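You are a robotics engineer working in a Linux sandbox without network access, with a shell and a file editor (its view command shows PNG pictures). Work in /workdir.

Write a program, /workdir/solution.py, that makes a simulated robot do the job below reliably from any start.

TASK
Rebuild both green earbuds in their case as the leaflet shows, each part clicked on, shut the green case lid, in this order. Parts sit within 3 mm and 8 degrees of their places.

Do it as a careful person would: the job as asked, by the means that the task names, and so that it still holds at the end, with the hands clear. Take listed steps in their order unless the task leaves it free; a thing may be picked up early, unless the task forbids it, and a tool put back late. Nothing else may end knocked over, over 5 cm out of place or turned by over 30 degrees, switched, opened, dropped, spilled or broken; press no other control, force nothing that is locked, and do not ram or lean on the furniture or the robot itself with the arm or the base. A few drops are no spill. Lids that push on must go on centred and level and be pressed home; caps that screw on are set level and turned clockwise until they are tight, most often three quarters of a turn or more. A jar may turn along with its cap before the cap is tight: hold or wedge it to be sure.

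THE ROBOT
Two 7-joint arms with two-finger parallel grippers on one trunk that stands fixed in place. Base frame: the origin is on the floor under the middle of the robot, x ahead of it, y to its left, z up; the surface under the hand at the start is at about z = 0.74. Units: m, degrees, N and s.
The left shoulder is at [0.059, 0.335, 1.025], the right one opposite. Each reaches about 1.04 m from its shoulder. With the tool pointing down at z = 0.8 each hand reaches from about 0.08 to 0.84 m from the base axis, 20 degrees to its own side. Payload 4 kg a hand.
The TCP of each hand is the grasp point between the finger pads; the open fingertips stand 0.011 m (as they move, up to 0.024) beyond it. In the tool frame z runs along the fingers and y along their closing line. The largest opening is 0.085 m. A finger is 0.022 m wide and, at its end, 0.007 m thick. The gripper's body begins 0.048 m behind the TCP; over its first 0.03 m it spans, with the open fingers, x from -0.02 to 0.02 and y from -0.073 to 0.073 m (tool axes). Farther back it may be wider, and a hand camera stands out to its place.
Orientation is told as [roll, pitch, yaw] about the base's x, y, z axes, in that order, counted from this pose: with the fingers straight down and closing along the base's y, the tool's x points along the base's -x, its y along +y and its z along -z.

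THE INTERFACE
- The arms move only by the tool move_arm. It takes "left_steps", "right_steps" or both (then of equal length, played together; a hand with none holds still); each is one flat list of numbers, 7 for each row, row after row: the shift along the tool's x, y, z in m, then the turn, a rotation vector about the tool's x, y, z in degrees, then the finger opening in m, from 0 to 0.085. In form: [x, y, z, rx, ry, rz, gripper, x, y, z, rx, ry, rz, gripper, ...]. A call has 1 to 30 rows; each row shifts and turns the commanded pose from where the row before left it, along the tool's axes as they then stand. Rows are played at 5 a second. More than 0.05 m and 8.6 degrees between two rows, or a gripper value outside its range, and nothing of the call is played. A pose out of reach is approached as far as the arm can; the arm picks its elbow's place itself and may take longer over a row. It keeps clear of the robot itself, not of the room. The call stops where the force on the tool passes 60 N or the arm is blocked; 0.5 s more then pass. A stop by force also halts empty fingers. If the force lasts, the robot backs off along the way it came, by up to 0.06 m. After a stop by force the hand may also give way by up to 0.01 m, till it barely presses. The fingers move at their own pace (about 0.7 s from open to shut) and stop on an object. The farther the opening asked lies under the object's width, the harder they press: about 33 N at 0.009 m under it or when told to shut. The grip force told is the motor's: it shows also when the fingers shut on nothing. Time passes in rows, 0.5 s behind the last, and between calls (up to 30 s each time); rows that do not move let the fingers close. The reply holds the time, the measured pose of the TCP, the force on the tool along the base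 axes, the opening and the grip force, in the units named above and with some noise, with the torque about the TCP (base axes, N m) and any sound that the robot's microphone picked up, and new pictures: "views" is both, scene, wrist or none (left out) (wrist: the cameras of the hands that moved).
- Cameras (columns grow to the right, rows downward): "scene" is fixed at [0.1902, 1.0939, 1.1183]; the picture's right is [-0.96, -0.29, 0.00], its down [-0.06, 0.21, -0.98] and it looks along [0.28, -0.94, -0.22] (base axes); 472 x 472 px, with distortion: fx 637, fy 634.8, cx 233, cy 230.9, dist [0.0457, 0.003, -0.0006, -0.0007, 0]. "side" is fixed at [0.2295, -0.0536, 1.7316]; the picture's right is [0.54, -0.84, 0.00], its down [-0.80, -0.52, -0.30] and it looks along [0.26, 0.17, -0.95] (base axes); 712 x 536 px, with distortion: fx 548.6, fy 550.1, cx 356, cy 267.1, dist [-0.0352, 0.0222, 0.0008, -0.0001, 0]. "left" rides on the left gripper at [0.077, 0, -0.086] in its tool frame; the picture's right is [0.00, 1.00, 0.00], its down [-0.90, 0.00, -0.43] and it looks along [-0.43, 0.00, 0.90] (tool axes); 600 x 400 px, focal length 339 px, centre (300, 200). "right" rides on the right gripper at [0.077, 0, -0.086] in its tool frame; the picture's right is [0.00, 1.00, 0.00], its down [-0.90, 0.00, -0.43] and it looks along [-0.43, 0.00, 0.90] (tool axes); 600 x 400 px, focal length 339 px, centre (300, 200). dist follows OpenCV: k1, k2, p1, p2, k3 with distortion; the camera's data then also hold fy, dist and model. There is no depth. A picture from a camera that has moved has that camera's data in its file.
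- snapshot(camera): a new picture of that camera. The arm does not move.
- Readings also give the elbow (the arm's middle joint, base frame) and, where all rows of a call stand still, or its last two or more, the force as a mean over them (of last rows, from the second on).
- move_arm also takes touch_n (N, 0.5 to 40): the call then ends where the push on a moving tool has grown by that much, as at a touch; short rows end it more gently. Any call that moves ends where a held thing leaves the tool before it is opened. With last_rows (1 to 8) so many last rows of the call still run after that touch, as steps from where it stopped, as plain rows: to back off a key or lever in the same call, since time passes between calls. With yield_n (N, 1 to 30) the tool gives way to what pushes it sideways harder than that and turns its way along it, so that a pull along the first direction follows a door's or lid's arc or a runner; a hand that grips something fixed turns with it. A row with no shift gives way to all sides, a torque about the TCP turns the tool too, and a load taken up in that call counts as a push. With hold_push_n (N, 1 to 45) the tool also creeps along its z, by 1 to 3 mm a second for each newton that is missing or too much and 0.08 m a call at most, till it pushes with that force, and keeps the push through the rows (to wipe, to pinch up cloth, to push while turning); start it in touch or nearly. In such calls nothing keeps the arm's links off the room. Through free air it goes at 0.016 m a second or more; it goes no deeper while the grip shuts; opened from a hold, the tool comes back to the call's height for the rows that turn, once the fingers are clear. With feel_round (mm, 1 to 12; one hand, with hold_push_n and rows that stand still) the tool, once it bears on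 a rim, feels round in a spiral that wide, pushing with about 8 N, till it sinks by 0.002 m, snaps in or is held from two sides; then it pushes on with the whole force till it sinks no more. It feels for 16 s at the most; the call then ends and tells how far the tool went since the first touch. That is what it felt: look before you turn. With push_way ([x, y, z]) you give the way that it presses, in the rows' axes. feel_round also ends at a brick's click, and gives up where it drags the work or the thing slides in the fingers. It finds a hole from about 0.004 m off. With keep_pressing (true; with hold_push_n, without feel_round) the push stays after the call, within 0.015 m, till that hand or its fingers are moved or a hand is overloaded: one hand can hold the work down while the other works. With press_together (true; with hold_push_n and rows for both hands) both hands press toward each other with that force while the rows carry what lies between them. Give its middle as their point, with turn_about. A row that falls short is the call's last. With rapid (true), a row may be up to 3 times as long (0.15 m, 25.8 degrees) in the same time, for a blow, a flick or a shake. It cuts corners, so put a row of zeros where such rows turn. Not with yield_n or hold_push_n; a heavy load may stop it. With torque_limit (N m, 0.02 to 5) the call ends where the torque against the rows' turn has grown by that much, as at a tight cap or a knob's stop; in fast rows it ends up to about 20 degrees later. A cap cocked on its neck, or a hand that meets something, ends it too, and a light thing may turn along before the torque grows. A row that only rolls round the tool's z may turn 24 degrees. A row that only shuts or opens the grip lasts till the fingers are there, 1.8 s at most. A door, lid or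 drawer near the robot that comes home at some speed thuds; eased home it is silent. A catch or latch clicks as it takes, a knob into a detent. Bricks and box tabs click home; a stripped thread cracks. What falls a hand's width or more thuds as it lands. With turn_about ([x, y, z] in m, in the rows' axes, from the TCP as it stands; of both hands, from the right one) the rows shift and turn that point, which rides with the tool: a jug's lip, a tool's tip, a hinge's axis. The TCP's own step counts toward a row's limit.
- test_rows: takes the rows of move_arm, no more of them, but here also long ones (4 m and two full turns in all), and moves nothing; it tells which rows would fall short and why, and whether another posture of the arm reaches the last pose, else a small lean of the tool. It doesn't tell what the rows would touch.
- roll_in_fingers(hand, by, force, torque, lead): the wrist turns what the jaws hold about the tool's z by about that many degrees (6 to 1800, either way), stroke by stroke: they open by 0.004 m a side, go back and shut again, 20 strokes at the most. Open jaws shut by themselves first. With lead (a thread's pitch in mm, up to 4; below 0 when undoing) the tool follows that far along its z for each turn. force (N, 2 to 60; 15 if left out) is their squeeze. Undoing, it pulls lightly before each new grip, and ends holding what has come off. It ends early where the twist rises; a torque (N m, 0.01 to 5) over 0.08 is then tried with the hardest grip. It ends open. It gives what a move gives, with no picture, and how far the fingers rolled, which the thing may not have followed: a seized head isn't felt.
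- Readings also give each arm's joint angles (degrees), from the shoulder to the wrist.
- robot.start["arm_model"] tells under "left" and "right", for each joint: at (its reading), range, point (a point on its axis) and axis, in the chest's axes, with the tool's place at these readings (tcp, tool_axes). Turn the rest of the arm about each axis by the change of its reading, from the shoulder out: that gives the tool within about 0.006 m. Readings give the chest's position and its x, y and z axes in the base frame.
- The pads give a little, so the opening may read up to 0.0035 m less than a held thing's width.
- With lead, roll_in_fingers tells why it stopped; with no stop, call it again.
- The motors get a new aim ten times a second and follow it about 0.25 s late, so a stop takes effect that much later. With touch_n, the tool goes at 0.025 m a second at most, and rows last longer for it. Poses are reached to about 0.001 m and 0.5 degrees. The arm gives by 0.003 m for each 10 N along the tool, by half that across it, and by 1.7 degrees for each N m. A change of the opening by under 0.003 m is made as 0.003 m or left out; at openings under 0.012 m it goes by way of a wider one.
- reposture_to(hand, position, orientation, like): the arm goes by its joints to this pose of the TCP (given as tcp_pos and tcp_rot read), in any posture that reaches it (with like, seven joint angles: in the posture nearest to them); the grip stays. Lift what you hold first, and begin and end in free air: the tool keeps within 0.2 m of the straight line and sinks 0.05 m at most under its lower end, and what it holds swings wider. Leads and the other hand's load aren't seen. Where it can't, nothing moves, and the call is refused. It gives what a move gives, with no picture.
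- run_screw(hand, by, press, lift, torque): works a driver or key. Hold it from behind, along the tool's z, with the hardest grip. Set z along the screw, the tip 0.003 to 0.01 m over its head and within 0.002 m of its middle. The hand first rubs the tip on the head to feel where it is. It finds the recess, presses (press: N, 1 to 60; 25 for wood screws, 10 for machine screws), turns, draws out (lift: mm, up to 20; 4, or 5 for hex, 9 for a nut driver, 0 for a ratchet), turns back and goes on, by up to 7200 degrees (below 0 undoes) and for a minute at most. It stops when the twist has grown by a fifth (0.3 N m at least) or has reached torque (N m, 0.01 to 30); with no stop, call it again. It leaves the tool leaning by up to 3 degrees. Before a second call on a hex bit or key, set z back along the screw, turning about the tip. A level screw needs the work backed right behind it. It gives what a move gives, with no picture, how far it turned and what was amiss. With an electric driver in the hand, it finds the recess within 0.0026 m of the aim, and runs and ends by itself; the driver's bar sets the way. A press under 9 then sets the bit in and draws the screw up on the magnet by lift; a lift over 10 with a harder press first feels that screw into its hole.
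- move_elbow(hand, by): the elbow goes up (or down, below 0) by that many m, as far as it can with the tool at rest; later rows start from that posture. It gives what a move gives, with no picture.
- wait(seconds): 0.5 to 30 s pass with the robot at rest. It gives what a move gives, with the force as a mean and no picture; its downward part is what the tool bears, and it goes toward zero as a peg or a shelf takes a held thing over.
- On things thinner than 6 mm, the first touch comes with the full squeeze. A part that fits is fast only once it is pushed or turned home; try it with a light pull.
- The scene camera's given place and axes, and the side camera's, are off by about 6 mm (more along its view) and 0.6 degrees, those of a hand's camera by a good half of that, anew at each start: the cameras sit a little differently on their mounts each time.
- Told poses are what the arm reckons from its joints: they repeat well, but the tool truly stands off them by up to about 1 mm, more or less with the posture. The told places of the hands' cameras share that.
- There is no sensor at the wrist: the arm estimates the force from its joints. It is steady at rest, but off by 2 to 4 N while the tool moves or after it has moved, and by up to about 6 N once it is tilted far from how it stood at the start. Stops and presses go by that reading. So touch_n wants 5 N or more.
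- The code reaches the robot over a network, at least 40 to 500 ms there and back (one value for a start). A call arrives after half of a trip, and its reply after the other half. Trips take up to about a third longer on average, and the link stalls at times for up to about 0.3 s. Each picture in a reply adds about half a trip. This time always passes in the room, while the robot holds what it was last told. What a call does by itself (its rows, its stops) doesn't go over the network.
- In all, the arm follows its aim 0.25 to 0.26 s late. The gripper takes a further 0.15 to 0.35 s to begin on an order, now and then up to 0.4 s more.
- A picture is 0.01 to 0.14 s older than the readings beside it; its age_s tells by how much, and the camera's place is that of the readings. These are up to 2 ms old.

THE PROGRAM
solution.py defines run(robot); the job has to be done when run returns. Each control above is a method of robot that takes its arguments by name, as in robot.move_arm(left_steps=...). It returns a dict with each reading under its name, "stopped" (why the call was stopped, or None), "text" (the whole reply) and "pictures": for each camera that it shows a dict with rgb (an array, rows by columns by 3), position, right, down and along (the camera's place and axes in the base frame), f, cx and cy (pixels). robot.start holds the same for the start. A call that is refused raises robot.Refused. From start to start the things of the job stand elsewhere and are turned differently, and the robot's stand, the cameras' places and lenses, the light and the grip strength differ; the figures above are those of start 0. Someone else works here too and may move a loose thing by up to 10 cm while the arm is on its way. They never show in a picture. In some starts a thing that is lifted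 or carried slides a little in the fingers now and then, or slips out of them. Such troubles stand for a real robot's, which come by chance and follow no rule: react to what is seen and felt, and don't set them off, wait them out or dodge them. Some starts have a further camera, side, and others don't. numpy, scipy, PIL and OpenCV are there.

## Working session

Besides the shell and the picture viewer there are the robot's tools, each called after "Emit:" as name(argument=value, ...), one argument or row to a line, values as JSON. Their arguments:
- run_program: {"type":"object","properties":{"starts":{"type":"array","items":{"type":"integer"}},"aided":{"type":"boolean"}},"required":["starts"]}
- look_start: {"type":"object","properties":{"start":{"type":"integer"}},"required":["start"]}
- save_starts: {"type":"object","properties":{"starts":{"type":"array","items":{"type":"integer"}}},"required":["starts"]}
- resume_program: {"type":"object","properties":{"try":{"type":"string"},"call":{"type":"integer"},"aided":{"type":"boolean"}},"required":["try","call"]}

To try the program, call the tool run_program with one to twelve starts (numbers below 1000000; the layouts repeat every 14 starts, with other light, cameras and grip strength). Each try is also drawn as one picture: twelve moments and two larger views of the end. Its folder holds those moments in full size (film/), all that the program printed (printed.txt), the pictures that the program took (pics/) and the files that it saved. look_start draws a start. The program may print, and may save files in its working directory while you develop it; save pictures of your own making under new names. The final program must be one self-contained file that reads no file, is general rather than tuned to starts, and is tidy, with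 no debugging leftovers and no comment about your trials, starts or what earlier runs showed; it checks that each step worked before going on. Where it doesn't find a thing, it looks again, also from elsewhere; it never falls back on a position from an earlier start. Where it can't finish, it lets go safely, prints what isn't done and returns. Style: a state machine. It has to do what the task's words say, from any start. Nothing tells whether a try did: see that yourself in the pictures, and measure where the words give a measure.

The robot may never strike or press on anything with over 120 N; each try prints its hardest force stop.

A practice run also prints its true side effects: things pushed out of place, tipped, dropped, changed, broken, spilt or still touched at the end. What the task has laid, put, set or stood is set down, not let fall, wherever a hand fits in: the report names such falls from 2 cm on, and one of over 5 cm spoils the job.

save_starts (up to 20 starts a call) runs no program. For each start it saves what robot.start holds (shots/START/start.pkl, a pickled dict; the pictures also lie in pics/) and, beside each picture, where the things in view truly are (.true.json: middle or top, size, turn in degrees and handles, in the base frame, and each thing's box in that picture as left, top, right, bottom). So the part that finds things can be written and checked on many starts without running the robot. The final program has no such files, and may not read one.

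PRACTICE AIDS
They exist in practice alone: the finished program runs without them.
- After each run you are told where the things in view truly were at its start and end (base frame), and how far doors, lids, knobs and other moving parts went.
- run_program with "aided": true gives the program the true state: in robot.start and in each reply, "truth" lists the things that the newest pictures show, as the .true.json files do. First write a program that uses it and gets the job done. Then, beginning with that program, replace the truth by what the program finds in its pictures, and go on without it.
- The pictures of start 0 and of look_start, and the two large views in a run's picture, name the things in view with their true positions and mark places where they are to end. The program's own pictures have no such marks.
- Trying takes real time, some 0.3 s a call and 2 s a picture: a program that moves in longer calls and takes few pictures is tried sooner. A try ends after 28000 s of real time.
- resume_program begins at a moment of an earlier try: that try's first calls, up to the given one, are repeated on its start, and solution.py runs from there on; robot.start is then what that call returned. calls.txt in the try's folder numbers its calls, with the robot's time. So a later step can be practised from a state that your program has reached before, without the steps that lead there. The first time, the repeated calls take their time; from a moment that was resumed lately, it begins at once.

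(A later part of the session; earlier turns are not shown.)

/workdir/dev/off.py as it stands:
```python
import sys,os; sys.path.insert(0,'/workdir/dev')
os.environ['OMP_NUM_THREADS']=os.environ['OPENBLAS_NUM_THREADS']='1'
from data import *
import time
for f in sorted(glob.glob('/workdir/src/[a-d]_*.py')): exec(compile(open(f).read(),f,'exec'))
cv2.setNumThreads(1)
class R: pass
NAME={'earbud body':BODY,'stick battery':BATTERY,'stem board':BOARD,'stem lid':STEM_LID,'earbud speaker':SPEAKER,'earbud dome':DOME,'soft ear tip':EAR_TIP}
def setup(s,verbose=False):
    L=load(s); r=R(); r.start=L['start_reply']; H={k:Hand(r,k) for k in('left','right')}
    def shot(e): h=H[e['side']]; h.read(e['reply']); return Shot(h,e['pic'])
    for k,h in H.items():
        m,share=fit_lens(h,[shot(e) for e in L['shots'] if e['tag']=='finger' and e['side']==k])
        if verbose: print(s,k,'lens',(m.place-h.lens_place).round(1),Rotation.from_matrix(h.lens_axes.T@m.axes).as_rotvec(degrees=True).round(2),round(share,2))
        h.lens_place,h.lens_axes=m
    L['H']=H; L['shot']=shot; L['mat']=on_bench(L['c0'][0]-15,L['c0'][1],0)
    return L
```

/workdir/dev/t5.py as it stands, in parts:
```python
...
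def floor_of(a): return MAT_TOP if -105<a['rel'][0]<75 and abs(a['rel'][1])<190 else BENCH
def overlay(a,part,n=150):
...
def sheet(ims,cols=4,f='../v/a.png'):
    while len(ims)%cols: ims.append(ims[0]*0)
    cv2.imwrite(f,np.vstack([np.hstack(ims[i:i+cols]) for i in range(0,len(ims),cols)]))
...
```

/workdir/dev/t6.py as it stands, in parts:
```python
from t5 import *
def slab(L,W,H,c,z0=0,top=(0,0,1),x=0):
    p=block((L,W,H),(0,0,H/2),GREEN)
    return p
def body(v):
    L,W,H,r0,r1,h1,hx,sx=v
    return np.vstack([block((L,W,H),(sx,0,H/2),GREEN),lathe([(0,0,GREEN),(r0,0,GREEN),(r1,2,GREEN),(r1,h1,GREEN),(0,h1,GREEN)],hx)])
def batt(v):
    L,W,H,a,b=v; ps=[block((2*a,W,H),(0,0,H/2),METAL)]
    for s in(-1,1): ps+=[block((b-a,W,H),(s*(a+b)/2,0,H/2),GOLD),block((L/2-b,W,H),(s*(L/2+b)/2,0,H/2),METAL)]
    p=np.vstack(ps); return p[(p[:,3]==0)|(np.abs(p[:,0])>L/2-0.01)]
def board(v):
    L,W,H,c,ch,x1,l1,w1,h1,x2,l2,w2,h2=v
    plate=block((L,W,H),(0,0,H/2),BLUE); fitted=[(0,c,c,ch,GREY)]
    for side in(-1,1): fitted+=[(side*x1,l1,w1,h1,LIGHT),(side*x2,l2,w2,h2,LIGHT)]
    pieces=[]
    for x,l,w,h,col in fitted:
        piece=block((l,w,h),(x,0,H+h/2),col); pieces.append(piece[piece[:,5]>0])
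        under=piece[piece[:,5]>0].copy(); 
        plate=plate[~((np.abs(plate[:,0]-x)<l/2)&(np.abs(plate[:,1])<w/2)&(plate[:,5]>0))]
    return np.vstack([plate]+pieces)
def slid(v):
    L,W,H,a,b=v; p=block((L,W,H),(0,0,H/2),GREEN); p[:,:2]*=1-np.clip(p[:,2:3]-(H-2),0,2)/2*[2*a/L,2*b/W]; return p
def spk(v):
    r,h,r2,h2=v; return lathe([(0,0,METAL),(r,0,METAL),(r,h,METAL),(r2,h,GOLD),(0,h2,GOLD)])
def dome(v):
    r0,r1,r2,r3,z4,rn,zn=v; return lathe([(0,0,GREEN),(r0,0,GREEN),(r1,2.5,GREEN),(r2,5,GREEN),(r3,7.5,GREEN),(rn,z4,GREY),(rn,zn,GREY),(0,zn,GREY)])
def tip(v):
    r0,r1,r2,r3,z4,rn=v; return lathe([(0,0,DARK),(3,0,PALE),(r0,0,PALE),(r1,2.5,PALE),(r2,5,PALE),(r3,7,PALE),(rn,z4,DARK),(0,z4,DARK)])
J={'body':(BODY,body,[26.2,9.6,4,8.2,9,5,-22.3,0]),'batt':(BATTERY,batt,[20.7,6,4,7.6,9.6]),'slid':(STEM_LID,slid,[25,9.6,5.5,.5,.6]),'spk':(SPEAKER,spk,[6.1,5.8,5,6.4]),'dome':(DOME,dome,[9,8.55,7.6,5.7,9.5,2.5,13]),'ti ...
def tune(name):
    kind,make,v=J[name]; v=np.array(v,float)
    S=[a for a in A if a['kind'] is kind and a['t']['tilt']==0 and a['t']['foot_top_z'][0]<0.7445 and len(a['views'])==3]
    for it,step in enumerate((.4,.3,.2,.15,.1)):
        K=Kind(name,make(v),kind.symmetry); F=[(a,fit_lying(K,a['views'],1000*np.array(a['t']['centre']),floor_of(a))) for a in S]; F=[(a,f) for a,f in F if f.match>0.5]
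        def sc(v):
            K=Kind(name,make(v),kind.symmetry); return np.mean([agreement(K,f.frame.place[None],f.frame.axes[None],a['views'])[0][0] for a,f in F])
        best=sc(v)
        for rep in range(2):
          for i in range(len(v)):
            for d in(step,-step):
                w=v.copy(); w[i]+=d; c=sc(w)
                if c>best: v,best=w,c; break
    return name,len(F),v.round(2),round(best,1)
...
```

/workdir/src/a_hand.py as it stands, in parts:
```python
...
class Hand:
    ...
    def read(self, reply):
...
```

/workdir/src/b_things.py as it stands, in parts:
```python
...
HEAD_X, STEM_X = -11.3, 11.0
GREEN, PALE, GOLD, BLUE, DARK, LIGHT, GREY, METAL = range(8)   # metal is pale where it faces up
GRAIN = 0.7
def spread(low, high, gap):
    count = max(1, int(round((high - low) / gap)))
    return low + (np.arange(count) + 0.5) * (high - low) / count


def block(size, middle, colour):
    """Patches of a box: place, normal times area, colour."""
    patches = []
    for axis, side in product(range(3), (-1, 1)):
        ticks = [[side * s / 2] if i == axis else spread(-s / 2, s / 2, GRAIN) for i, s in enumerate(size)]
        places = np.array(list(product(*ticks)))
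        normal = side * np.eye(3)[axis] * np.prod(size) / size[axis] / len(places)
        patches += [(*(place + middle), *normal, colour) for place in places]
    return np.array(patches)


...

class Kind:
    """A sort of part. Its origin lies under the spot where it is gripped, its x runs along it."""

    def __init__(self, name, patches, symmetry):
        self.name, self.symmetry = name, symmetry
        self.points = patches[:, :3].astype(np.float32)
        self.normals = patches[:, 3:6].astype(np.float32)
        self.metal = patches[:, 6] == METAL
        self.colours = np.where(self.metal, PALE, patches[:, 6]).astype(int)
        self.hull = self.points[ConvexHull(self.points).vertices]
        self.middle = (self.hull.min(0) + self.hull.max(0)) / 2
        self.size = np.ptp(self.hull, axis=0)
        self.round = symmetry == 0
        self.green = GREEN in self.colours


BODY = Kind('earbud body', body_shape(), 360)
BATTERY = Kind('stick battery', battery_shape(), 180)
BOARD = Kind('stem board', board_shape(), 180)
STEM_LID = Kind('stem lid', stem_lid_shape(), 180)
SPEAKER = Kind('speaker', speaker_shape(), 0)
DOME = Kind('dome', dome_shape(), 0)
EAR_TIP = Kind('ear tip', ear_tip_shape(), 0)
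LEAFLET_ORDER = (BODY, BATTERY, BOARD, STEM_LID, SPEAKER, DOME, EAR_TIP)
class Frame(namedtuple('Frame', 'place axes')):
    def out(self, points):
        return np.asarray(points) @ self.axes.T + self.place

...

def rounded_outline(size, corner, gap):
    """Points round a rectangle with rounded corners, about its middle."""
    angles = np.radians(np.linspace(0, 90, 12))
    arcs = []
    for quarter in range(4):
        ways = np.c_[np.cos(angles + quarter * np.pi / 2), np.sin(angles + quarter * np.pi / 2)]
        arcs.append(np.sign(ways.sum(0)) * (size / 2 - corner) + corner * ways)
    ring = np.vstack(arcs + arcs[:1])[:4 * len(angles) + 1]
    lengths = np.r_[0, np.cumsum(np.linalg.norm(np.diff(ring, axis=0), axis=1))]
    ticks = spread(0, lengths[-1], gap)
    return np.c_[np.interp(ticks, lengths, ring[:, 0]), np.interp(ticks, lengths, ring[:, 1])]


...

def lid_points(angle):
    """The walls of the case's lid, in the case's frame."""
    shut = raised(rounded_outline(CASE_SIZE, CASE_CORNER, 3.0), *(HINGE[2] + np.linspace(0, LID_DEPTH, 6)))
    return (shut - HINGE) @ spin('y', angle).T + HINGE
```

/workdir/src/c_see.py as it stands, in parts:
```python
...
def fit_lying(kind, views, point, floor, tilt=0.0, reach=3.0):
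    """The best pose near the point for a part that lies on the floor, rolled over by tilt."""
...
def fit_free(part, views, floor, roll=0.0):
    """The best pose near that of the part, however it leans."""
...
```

```bash
cd /workdir && python3 - <<'EOF'
p='src/b_things.py'; s=open(p).read()
a=s.index("def block("); b=s.index("class Kind:")
ro=s[s.index("def rounded_outline"):s.index("def lid_points")]
s=s.replace(ro,"")
new=ro+'''def solid(core, profile, x=0.0):
    """Patches (place, normal times area, colour) of a rectangle with a profile swept round it.

    The profile goes up the outside in steps of (overhang, height, colour from there on).
    """
    core = np.array(core, float)
    face = np.array(list(product(*[spread(-s / 2, s / 2, GRAIN) for s in core])))
    patches = [(*place, z, 0, 0, side * np.prod(core) / len(face), colour)
               for side, (_, z, colour) in ((-1, profile[0]), (1, profile[-1])) for place in face]
    for (r0, z0, colour), (r1, z1, _) in zip(profile, profile[1:]):
        shares = spread(0, 1, GRAIN / np.hypot(r1 - r0, z1 - z0))
        for share in shares:
            r, z = r0 + share * (r1 - r0), z0 + share * (z1 - z0)
            ring = rounded_outline(core + 2 * r, r, GRAIN)
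            steps = (np.roll(ring, -1, 0) - np.roll(ring, 1, 0)) / (2 * len(shares))
            patches += [(*place, z, dy * (z1 - z0), -dx * (z1 - z0), np.hypot(dx, dy) * (r0 - r1), colour)
                        for place, (dx, dy) in zip(ring, steps)]
    return np.array(patches) + [x, 0, 0, 0, 0, 0, 0]


def block(size, colour, x=0.0, z=0.0):
    return solid(size[:2], [(0, z, colour), (0, z + size[2], colour)], x)


def body_shape():
    stem = solid((22.4, 5.6), [(0, 0, GREEN), (1.4, 0, GREEN), (2, 1.5, GREEN), (2, 4, GREEN), (0, 4, GREEN)], -0.3)
    head = solid((0, 0), [(0, 0, GREEN), (8.2, 0, GREEN), (9, 2, GREEN), (9, 5, GREEN), (0, 5, GREEN)], HEAD_X - STEM_X)
    return np.vstack([stem, head])


def battery_shape():
    pieces = [block((14.8, 5.8, 4.1), METAL)]
    for side in (-1, 1):
        pieces += [block((2.4, 5.8, 4.1), GOLD, side * 8.6), block((0.5, 5.8, 4.1), METAL, side * 10.05)]
    patches = np.vstack(pieces)
    patches[patches[:, 5] < 0, 6] = METAL
    return patches[(np.abs(patches[:, 3]) < 0.3) | (np.abs(patches[:, 0]) > 10.2)]


def board_shape():
    plate = block((20.7, 6.0, 0.9), BLUE)
    fitted = [(0.0, (4.6, 4.6, 1.1), GREY)]
    for side in (-1, 1):
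        fitted += [(side * 4.9, (2.0, 3.2, 0.8), LIGHT), (side * 8.4, (2.0, 4.2, 0.4), LIGHT)]
    pieces = []
    for x, size, colour in fitted:
        piece = block(size, colour, x, 0.9)
        pieces.append(piece[piece[:, 5] > 0])
        covered = (np.abs(plate[:, :2] - [x, 0]) < np.divide(size[:2], 2)).all(1) & (plate[:, 5] > 0)
        plate = plate[~covered]
    return np.vstack([plate] + pieces)


def stem_lid_shape():
    return solid((21.0, 5.6), [(0, 0, GREEN), (2, 0, GREEN), (2, 3.5, GREEN), (1.4, 4.9, GREEN), (0, 5.5, GREEN)])


def speaker_shape():
    return solid((0, 0), [(0, 0, METAL), (6.1, 0, METAL), (6.1, 6.0, METAL), (5.1, 6.0, GOLD), (0, 5.8, GOLD)])


def dome_shape():
    return solid((0, 0), [(0, 0, GREEN), (9, 0, GREEN), (8.8, 2.5, GREEN), (8.0, 5, GREEN), (6.3, 7.8, GREEN),
                          (2.6, 10.6, GREY), (2.6, 13, GREY), (0, 13, GREY)])


def ear_tip_shape():
    return solid((0, 0), [(0, 0, DARK), (3.0, 0, PALE), (5.6, 0, PALE), (6, 2.5, PALE), (5.5, 5, PALE), (4.0, 7, PALE),
                          (1.8, 8.2, DARK), (0, 8.2, DARK)])


'''
s=s[:a]+new+s[b:]
open(p,'w').write(s)
EOF
cd dev && python3 - <<'EOF'
s=open('t6.py').read()
a=s.index("def slab"); b=s.index("def tune")
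s=s[:a]+'''G=GREEN
def body(v):
    e,r,H,r0,r1,h1,hx,ri=v; L=e+13.6-4
    return np.vstack([solid((L,5.6),[(0,0,G),(min(ri,r),0,G),(r,2,G),(r,H,G),(0,H,G)],e-2-L/2),solid((0,0),[(0,0,G),(min(r0,r1),0,G),(r1,2,G),(r1,h1,G),(0,h1,G)],hx)])
def slid(v):
    L,W,H,a,b=v; return solid((L-4,W-4),[(0,0,G),(min(b,2),0,G),(2,1.5,G),(2,H-a,G),(1.4,H-0.3*a,G),(0,H,G)])
def spk(v):
    r,h,r2=v; return solid((0,0),[(0,0,METAL),(r,0,METAL),(r,h,METAL),(r2,h,GOLD),(0,h,GOLD)])
def ell(R,z0,h,p,rn,col):
    t=np.linspace(0,1,6); top=(1-(rn/R)**p)**(1/p); return [(R*(1-(top*np.sin(u*np.pi/2))**p)**(1/p),z0+h*top*np.sin(u*np.pi/2),col) for u in t]
def dome(v):
    R,z0,h,p,rn,zn=v; e=ell(R,max(z0,0.01),h,1+p/5,rn,G); return solid((0,0),[(0,0,G),(R,0,G)]+e[:-1]+[(*e[-1][:2],GREY),(rn,zn,GREY),(0,zn,GREY)])
def tip(v):
    R,z0,h,p,rn,r0=v; e=ell(R,max(z0,0.01),h,1+p/5,rn,PALE); return solid((0,0),[(0,0,PALE),(min(r0,R),0,PALE)]+e[:-1]+[(*e[-1][:2],DARK),(0,e[-1][1],DARK)])
def board(v):
    L,W,H,c,ch,x1,l1,w1,h1,x2,l2,w2,h2=v
    plate=block((L,W,H),BLUE); fitted=[(0,c,c,ch,GREY)]
    for side in(-1,1): fitted+=[(side*x1,l1,w1,h1,LIGHT),(side*x2,l2,w2,h2,LIGHT)]
    pieces=[]
    for x,l,w,h,col in fitted:
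        piece=block((l,w,max(h,0.05)),col,x,H); pieces.append(piece[piece[:,5]>0]); un=block((l,w,H),BLUE,x); un=un[un[:,5]>0]; 
        plate=plate[~((np.abs(plate[:,0]-x)<l/2)&(np.abs(plate[:,1])<w/2)&(plate[:,5]>0))]
    return np.vstack([plate]+pieces)
J={'body':(BODY,body,[13,2,4,8.2,9,5,-22.3,1.4]),'slid':(STEM_LID,slid,[25,9.6,5.5,2,2]),'spk':(SPEAKER,spk,[6.1,6,5]),'dome':(DOME,dome,[9,1,10,5,2.6,13]),'tip':(EAR_TIP,tip,[6,2,6.5,5,1.8,5.5]),'board':(BOARD,board,[20.7,6,.9,4.6,1.1,4.9,2,3.2,.8,8.4,2,4.2,.4])}
'''+s[b:].replace("f.match>0.5","f.match>0.25")
open('t6.py','w').write(s)
EOF
time python3 t6.py
```

```text
body 23 [ 12.75   2.3    4.2    8.3    9.1    5.75 -21.15   1.4 ] 461.9
slid 22 [24.   9.2  6.1  0.8  1.4] 191.5
spk 24 [6.1 6.3 5.1] 76.1
dome 22 [ 8.9   2.2   9.45  6.45  2.85 11.9 ] 216.7
tip 23 [6.2  2.75 5.95 6.5  1.8  5.3 ] 92.7
board 11 [20.4   5.85  2.    5.05  0.    4.95  2.2   3.1   0.5   8.55  1.7   4.1   0.5 ] 54.3
real	0m18.096s
user	0m31.822s
sys	0m1.076s
```

```bash
cd /workdir && python3 - <<'EOF'
import numpy as np
def ell(R,z0,h,p,rn):
    t=np.linspace(0,1,5); top=(1-(rn/R)**p)**(1/p); return [(round(R*(1-(top*np.sin(u*np.pi/2))**p)**(1/p),1),round(z0+h*top*np.sin(u*np.pi/2),1)) for u in t]
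print(np.array(ell(8.9,2.2,9.45,2.29,2.85)).tolist(),np.array(ell(6.2,2.75,5.95,2.3,1.8)).tolist())
p='src/b_things.py'; s=open(p).read()
a=s.index("def body_shape"); b=s.index("def battery_shape")
s=s[:a]+'''def body_shape():
    stem = solid((21.0, 5.6), [(0, 0, GREEN), (1.4, 0, GREEN), (2.2, 2, GREEN), (2.2, 4.2, GREEN), (0, 4.2, GREEN)], -0.9)
    head = solid((0, 0), [(0, 0, GREEN), (8.3, 0, GREEN), (9.1, 2, GREEN), (9.1, 5.5, GREEN), (0, 5.5, GREEN)], HEAD_X - STEM_X)
    return np.vstack([stem, head])


'''+s[b:]
a=s.index("def board_shape"); b=s.index("class Kind")
s=s[:a]+'''def board_shape():
    plate = block((20.5, 5.9, 1.6), BLUE)
    fitted = [(0.0, (4.9, 4.9, 0.6), GREY)]
    for side in (-1, 1):
        fitted += [(side * 4.95, (2.2, 3.1, 0.7), LIGHT), (side * 8.5, (1.8, 4.1, 0.6), LIGHT)]
    pieces = []
    for x, size, colour in fitted:
        piece = block(size, colour, x, 1.6)
        pieces.append(piece[piece[:, 5] > 0])
        covered = (np.abs(plate[:, :2] - [x, 0]) < np.divide(size[:2], 2)).all(1) & (plate[:, 5] > 0)
        plate = plate[~covered]
    return np.vstack([plate] + pieces)


def stem_lid_shape():
    return solid((20.2, 5.3), [(0, 0, GREEN), (1.5, 0, GREEN), (2, 1.5, GREEN), (2, 5, GREEN), (1.3, 5.8, GREEN), (0, 6, GREEN)])


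def speaker_shape():
    return solid((0, 0), [(0, 0, METAL), (6.1, 0, METAL), (6.1, 6.3, METAL), (5.1, 6.3, GOLD), (0, 6.3, GOLD)])


def dome_shape():
    return solid((0, 0), [(0, 0, GREEN), (8.9, 0, GREEN), (8.9, 2.2, GREEN), (8.5, 5.7, GREEN), (6.9, 8.7, GREEN),
                          (4.4, 10.7, GREEN), (2.8, 11.3, GREY), (2.8, 12.5, GREY), (0, 12.5, GREY)])


def ear_tip_shape():
    return solid((0, 0), [(0, 0, DARK), (2.6, 0, PALE), (5.3, 0, PALE), (6.2, 2.7, PALE), (5.9, 5, PALE), (4.8, 6.8, PALE),
                          (3.0, 8.1, PALE), (1.8, 8.5, DARK), (0, 8.5, DARK)])


'''+s[b:]
s=s.replace("def __init__(self, name, patches, symmetry):\n        self.name, self.symmetry = name, symmetry","def __init__(self, name, patches, symmetry, rolls):\n        self.name, self.symmetry, self.rolls = name, symmetry, rolls")
for k,r in (("body_shape(), 360","(0,)"),("battery_shape(), 180","(0, 90, 180)"),("board_shape(), 180","(0, 90, 180)"),("stem_lid_shape(), 180","(0, 90)"),("speaker_shape(), 0","(0, 90, 180)"),("dome_shape(), 0","(0, 120)"),("ear_tip_shape(), 0","(0, 120, 180)")):
    s=s.replace(k+")",k+", "+r+")")
open(p,'w').write(s)
EOF
cd dev; python3 t5.py; cat > t7.py <<'EOF'
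from t5 import *
ims=[]
for a in A:
    kind=a['kind']; fl=floor_of(a)
    if a['t']['tilt']==0 and a['t']['foot_top_z'][0]<0.7445: continue
    p=1000*np.array(a['t']['centre']); t0=time.time()
    fs=[fit_lying(kind,a['views'],p+[1.5,-1,0],fl,r) for r in kind.rolls]
    gs=[fit_free(f,a['views'],fl) for f in fs]+[fit_free(fs[0],a['views'],fl,r) for r in(-40,40)]
    g=max(gs,key=lambda g:g.score); d=g.frame.out(kind.middle)-p-a['off']
    print(a['s'],kind.name[-7:],len(a['views']),'T',a['t']['tilt'],'fit %.0f'%g.frame.tilt,'end %.0f'%np.degrees(np.arcsin(g.frame.axes[2,0])),d.round(1),'m%.2f'%g.match,'ly',[int(f.score) for f in fs],'free',[(int(f.score),int(f.frame.tilt)) for f in gs],'%.1fs'%(time.time()-t0))
    if a['t']['tilt']>30: ims.append(overlay(a,g))
sheet(ims)
EOF
python3 t7.py
```

```text
[[8.9, 2.2], [8.5, 5.7], [7.0, 8.7], [4.7, 10.6], [2.8, 11.3]] [[6.2, 2.8], [5.9, 5.0], [4.9, 6.8], [3.2, 8.1], [1.8, 8.5]]
earbud body 3089 25 0.12 
  mean [  0.45  -0.09  -0.08 441.37   0.96   2.84   3.1   -0.14   0.03   0.55] 
  std  [ 0.36  0.33  0.39 48.05  0.03  3.55  5.18  0.16  0.09  0.55] 
  max  [  1.17   0.81   1.02 488.95   1.    14.64  16.39   0.6    0.38   2.37] minmatch 0.89
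stick battery 938 22 0.04 
  mean [-0.02 -0.03 -0.08 76.22  0.87  1.27  7.2   0.12  0.    0.22] 
  std  [ 0.44  0.26  0.25 13.    0.15  0.91  3.33  0.15  0.07  0.22] 
  max  [ 0.82  0.46  0.49 83.6   0.94  4.49 14.36  0.43  0.15  0.7 ] minmatch 0.2
stem board 621 11 0.03 
  mean [ 0.07 -0.06 -0.24 52.28  0.7   2.56  1.4  -0.08 -0.01  0.37] 
  std  [ 0.32  0.33  0.28 11.22  0.16  2.44  1.03  0.06  0.03  0.31] 
  max  [ 0.57  0.58  0.75 67.19  0.87  8.47  3.95  0.18  0.1   0.98] minmatch 0.43
stem lid 1588 25 0.05 
  mean [  0.19   0.06   0.01 183.98   0.93   1.39   1.46  -0.05  -0.     0.2 ] 
  std  [ 0.4   0.38  0.38 30.32  0.15  4.1   1.4   0.07  0.02  0.3 ] 
  max  [  1.05   0.74   0.8  201.53   0.99  21.28   5.62   0.2    0.07   0.79] minmatch 0.21
speaker 952 27 0.03 
  mean [ 0.1   0.    0.   75.17  0.98  0.82  1.92  0.07 -0.    0.07] 
  std  [0.44 0.29 0.   6.61 0.05 0.97 1.66 0.05 0.03 0.21] 
  max  [ 1.03  0.63  0.   83.65  1.    3.44  6.3   0.19  0.06  0.48] minmatch 0.75
dome 1914 24 0.04 
  mean [  0.14   0.03   0.   210.24   0.94   0.82   0.78  -0.04  -0.     0.19] 
  std  [ 0.48  0.42  0.   35.34  0.15  0.78  0.4   0.05  0.01  0.25] 
  max  [  0.92   0.76   0.   234.24   0.99   2.4    1.57   0.14   0.03   0.66] minmatch 0.23
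ear tip 876 26 0.03 
  mean [ 0.08 -0.09  0.   91.22  0.98  0.51  0.82 -0.02 -0.01  0.09] 
  std  [0.39 0.31 0.   7.91 0.04 0.77 0.96 0.08 0.05 0.29] 
  max  [  0.84   0.59   0.   101.55   1.     3.     3.94   0.33   0.27   1.16] minmatch 0.81
42 m board 3 T 54 fit 71 end 1 [-0.6 -0.3  1.3] m0.08 ly [-62, -5, -54] free [(2, 70), (2, 70), (-19, 180), (-2, 103), (2, 71)] 0.2s
42 ear tip 3 T 123 fit 132 end 1 [-0.1  0.2  0.2] m0.89 ly [57, 77, 61] free [(78, 24), (81, 132), (81, 132), (72, 58), (72, 58)] 0.2s
42 m board 3 T 9 fit 9 end 9 [0.8 0.6 0.3] m0.78 ly [25, 9, 1] free [(60, 9), (60, 9), (3, 164), (60, 9), (60, 9)] 0.2s
43 m board 3 T 14 fit 15 end -14 [ 0.4 -0.1  0. ] m0.65 ly [4, 2, -14] free [(47, 15), (47, 15), (5, 112), (47, 14), (47, 15)] 0.2s
43 dome 2 T 18 fit 16 end -16 [ 0.5  0.4 -0.8] m0.96 ly [173, 155] free [(209, 16), (167, 139), (209, 16), (208, 16)] 0.2s
44 ud body 3 T 10 fit 14 end 9 [ 0.2 -0.1  1.3] m0.98 ly [374] free [(425, 13), (425, 13), (425, 14)] 0.3s
44 m board 3 T 32 fit 35 end -0 [0.2 0.1 0.9] m0.82 ly [27, 23, 0] free [(58, 34), (58, 34), (3, 130), (58, 35), (58, 34)] 0.2s
45 m board 3 T 22 fit 22 end -3 [-0.1 -0.5  1.2] m0.84 ly [32, 22, 0] free [(65, 22), (65, 21), (3, 157), (65, 21), (65, 21)] 0.2s
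45 tem lid 2 T 9 fit 7 end -7 [ 0.8 -0.5 -0.3] m1.00 ly [206, 183] free [(214, 6), (210, 123), (211, 55), (214, 6)] 0.1s
46 battery 3 T 11 fit 11 end 9 [ 0.1  0.3 -0.4] m0.90 ly [60, 55, 39] free [(74, 10), (63, 48), (46, 169), (74, 10), (64, 48)] 0.2s
46 m board 3 T 90 fit 98 end -0 [ 1.2 -0.4  1.3] m0.09 ly [-71, -4, -52] free [(-70, 9), (-1, 84), (2, 97), (2, 97), (2, 97)] 0.2s
47 m board 3 T 12 fit 14 end -13 [0.5 0.7 0.6] m0.75 ly [18, 1, -9] free [(56, 13), (56, 13), (-3, 159), (56, 13), (56, 13)] 0.2s
47 dome 3 T 23 fit 22 end 22 [ 0.9  0.7 -0.3] m0.98 ly [141, 162] free [(225, 21), (172, 137), (225, 21), (225, 21)] 0.4s
47 m board 3 T 0 fit 1 end -0 [ 0.1 -0.2 -0.1] m0.73 ly [13, 3, -10] free [(55, 0), (55, 0), (2, 114), (55, 0), (55, 1)] 0.2s
48 battery 3 T 90 fit 98 end -0 [0.3 0.2 0.4] m0.86 ly [13, 43, -1] free [(26, 15), (44, 90), (45, 97), (26, 16), (44, 97)] 0.2s
48 m board 3 T 10 fit 10 end 9 [-0.  -0.2  0.4] m0.76 ly [21, 6, -4] free [(54, 10), (54, 9), (-1, 155), (54, 9), (54, 9)] 0.2s
49 battery 2 T 180 fit 168 end 0 [-0.4 -0.2  0.3] m0.88 ly [34, 34, 77] free [(35, 9), (35, 82), (79, 167), (35, 9), (34, 54)] 0.1s
49 m board 3 T 32 fit 30 end 0 [ 0.  -0.3  0.3] m0.71 ly [29, 15, -12] free [(49, 29), (49, 29), (-11, 164), (49, 30), (49, 29)] 0.1s
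50 tem lid 3 T 7 fit 5 end -5 [ 0.4 -0.9  0.9] m0.99 ly [189, 173] free [(202, 5), (202, 5), (201, 51), (202, 5)] 0.2s
50 m board 3 T 14 fit 15 end 12 [ 0.4 -0.4  1.1] m0.83 ly [8, 11, -4] free [(60, 15), (60, 14), (3, 164), (60, 14), (60, 16)] 0.2s
51 battery 3 T 0 fit 8 end 0 [-0.1  0.3 -0.2] m0.94 ly [49, 56, 40] free [(82, 7), (65, 106), (52, 174), (82, 7), (67, 61)] 0.2s
51 battery 3 T 90 fit 87 end -0 [0.5 0.4 0.1] m0.95 ly [23, 49, 16] free [(36, 16), (49, 88), (22, 163), (36, 15), (49, 87)] 0.2s
51 m board 3 T 15 fit 16 end -11 [-0.7  0.6  1.3] m0.76 ly [2, 10, -17] free [(56, 15), (56, 15), (-7, 162), (56, 16), (56, 15)] 0.2s
52 ud body 3 T 7 fit 7 end 7 [ 0.7  0.3 -0.2] m0.99 ly [440] free [(462, 6), (462, 6), (462, 7)] 0.4s
52 m board 3 T 9 fit 10 end 9 [0.8 0.2 0.1] m0.68 ly [31, 7, -7] free [(53, 10), (53, 10), (-6, 161), (53, 10), (53, 10)] 0.2s
53 ud body 3 T 9 fit 7 end -7 [ 0.1 -0.5  0.6] m0.99 ly [421] free [(471, 7), (471, 7), (471, 7)] 0.4s
53 tem lid 3 T 0 fit 1 end -1 [0.  0.2 0.4] m0.99 ly [189, 173] free [(203, 0), (202, 58), (202, 58), (203, 0)] 0.1s
53 dome 3 T 20 fit 20 end 20 [ 0.7 -0.3  0.2] m0.99 ly [153, 150] free [(226, 19), (164, 132), (226, 19), (226, 19)] 0.4s
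53 m board 3 T 21 fit 21 end 21 [ 0.4 -0.4 -0.2] m0.77 ly [6, 0, -16] free [(51, 21), (51, 21), (-3, 154), (51, 21), (51, 21)] 0.2s
54 battery 3 T 17 fit 15 end -10 [ 0.  -0.1 -0.2] m0.91 ly [60, 52, 41] free [(77, 15), (59, 108), (47, 168), (77, 15), (67, 47)] 0.2s
54 m board 3 T 8 fit 9 end 8 [0.2 0.  0.6] m0.81 ly [37, 6, -1] free [(60, 8), (60, 8), (1, 161), (60, 8), (60, 8)] 0.2s
55 m board 3 T 34 fit 37 end 15 [0.  0.2 0.1] m0.82 ly [1, 16, -7] free [(58, 36), (58, 37), (2, 133), (58, 36), (58, 36)] 0.3s
```

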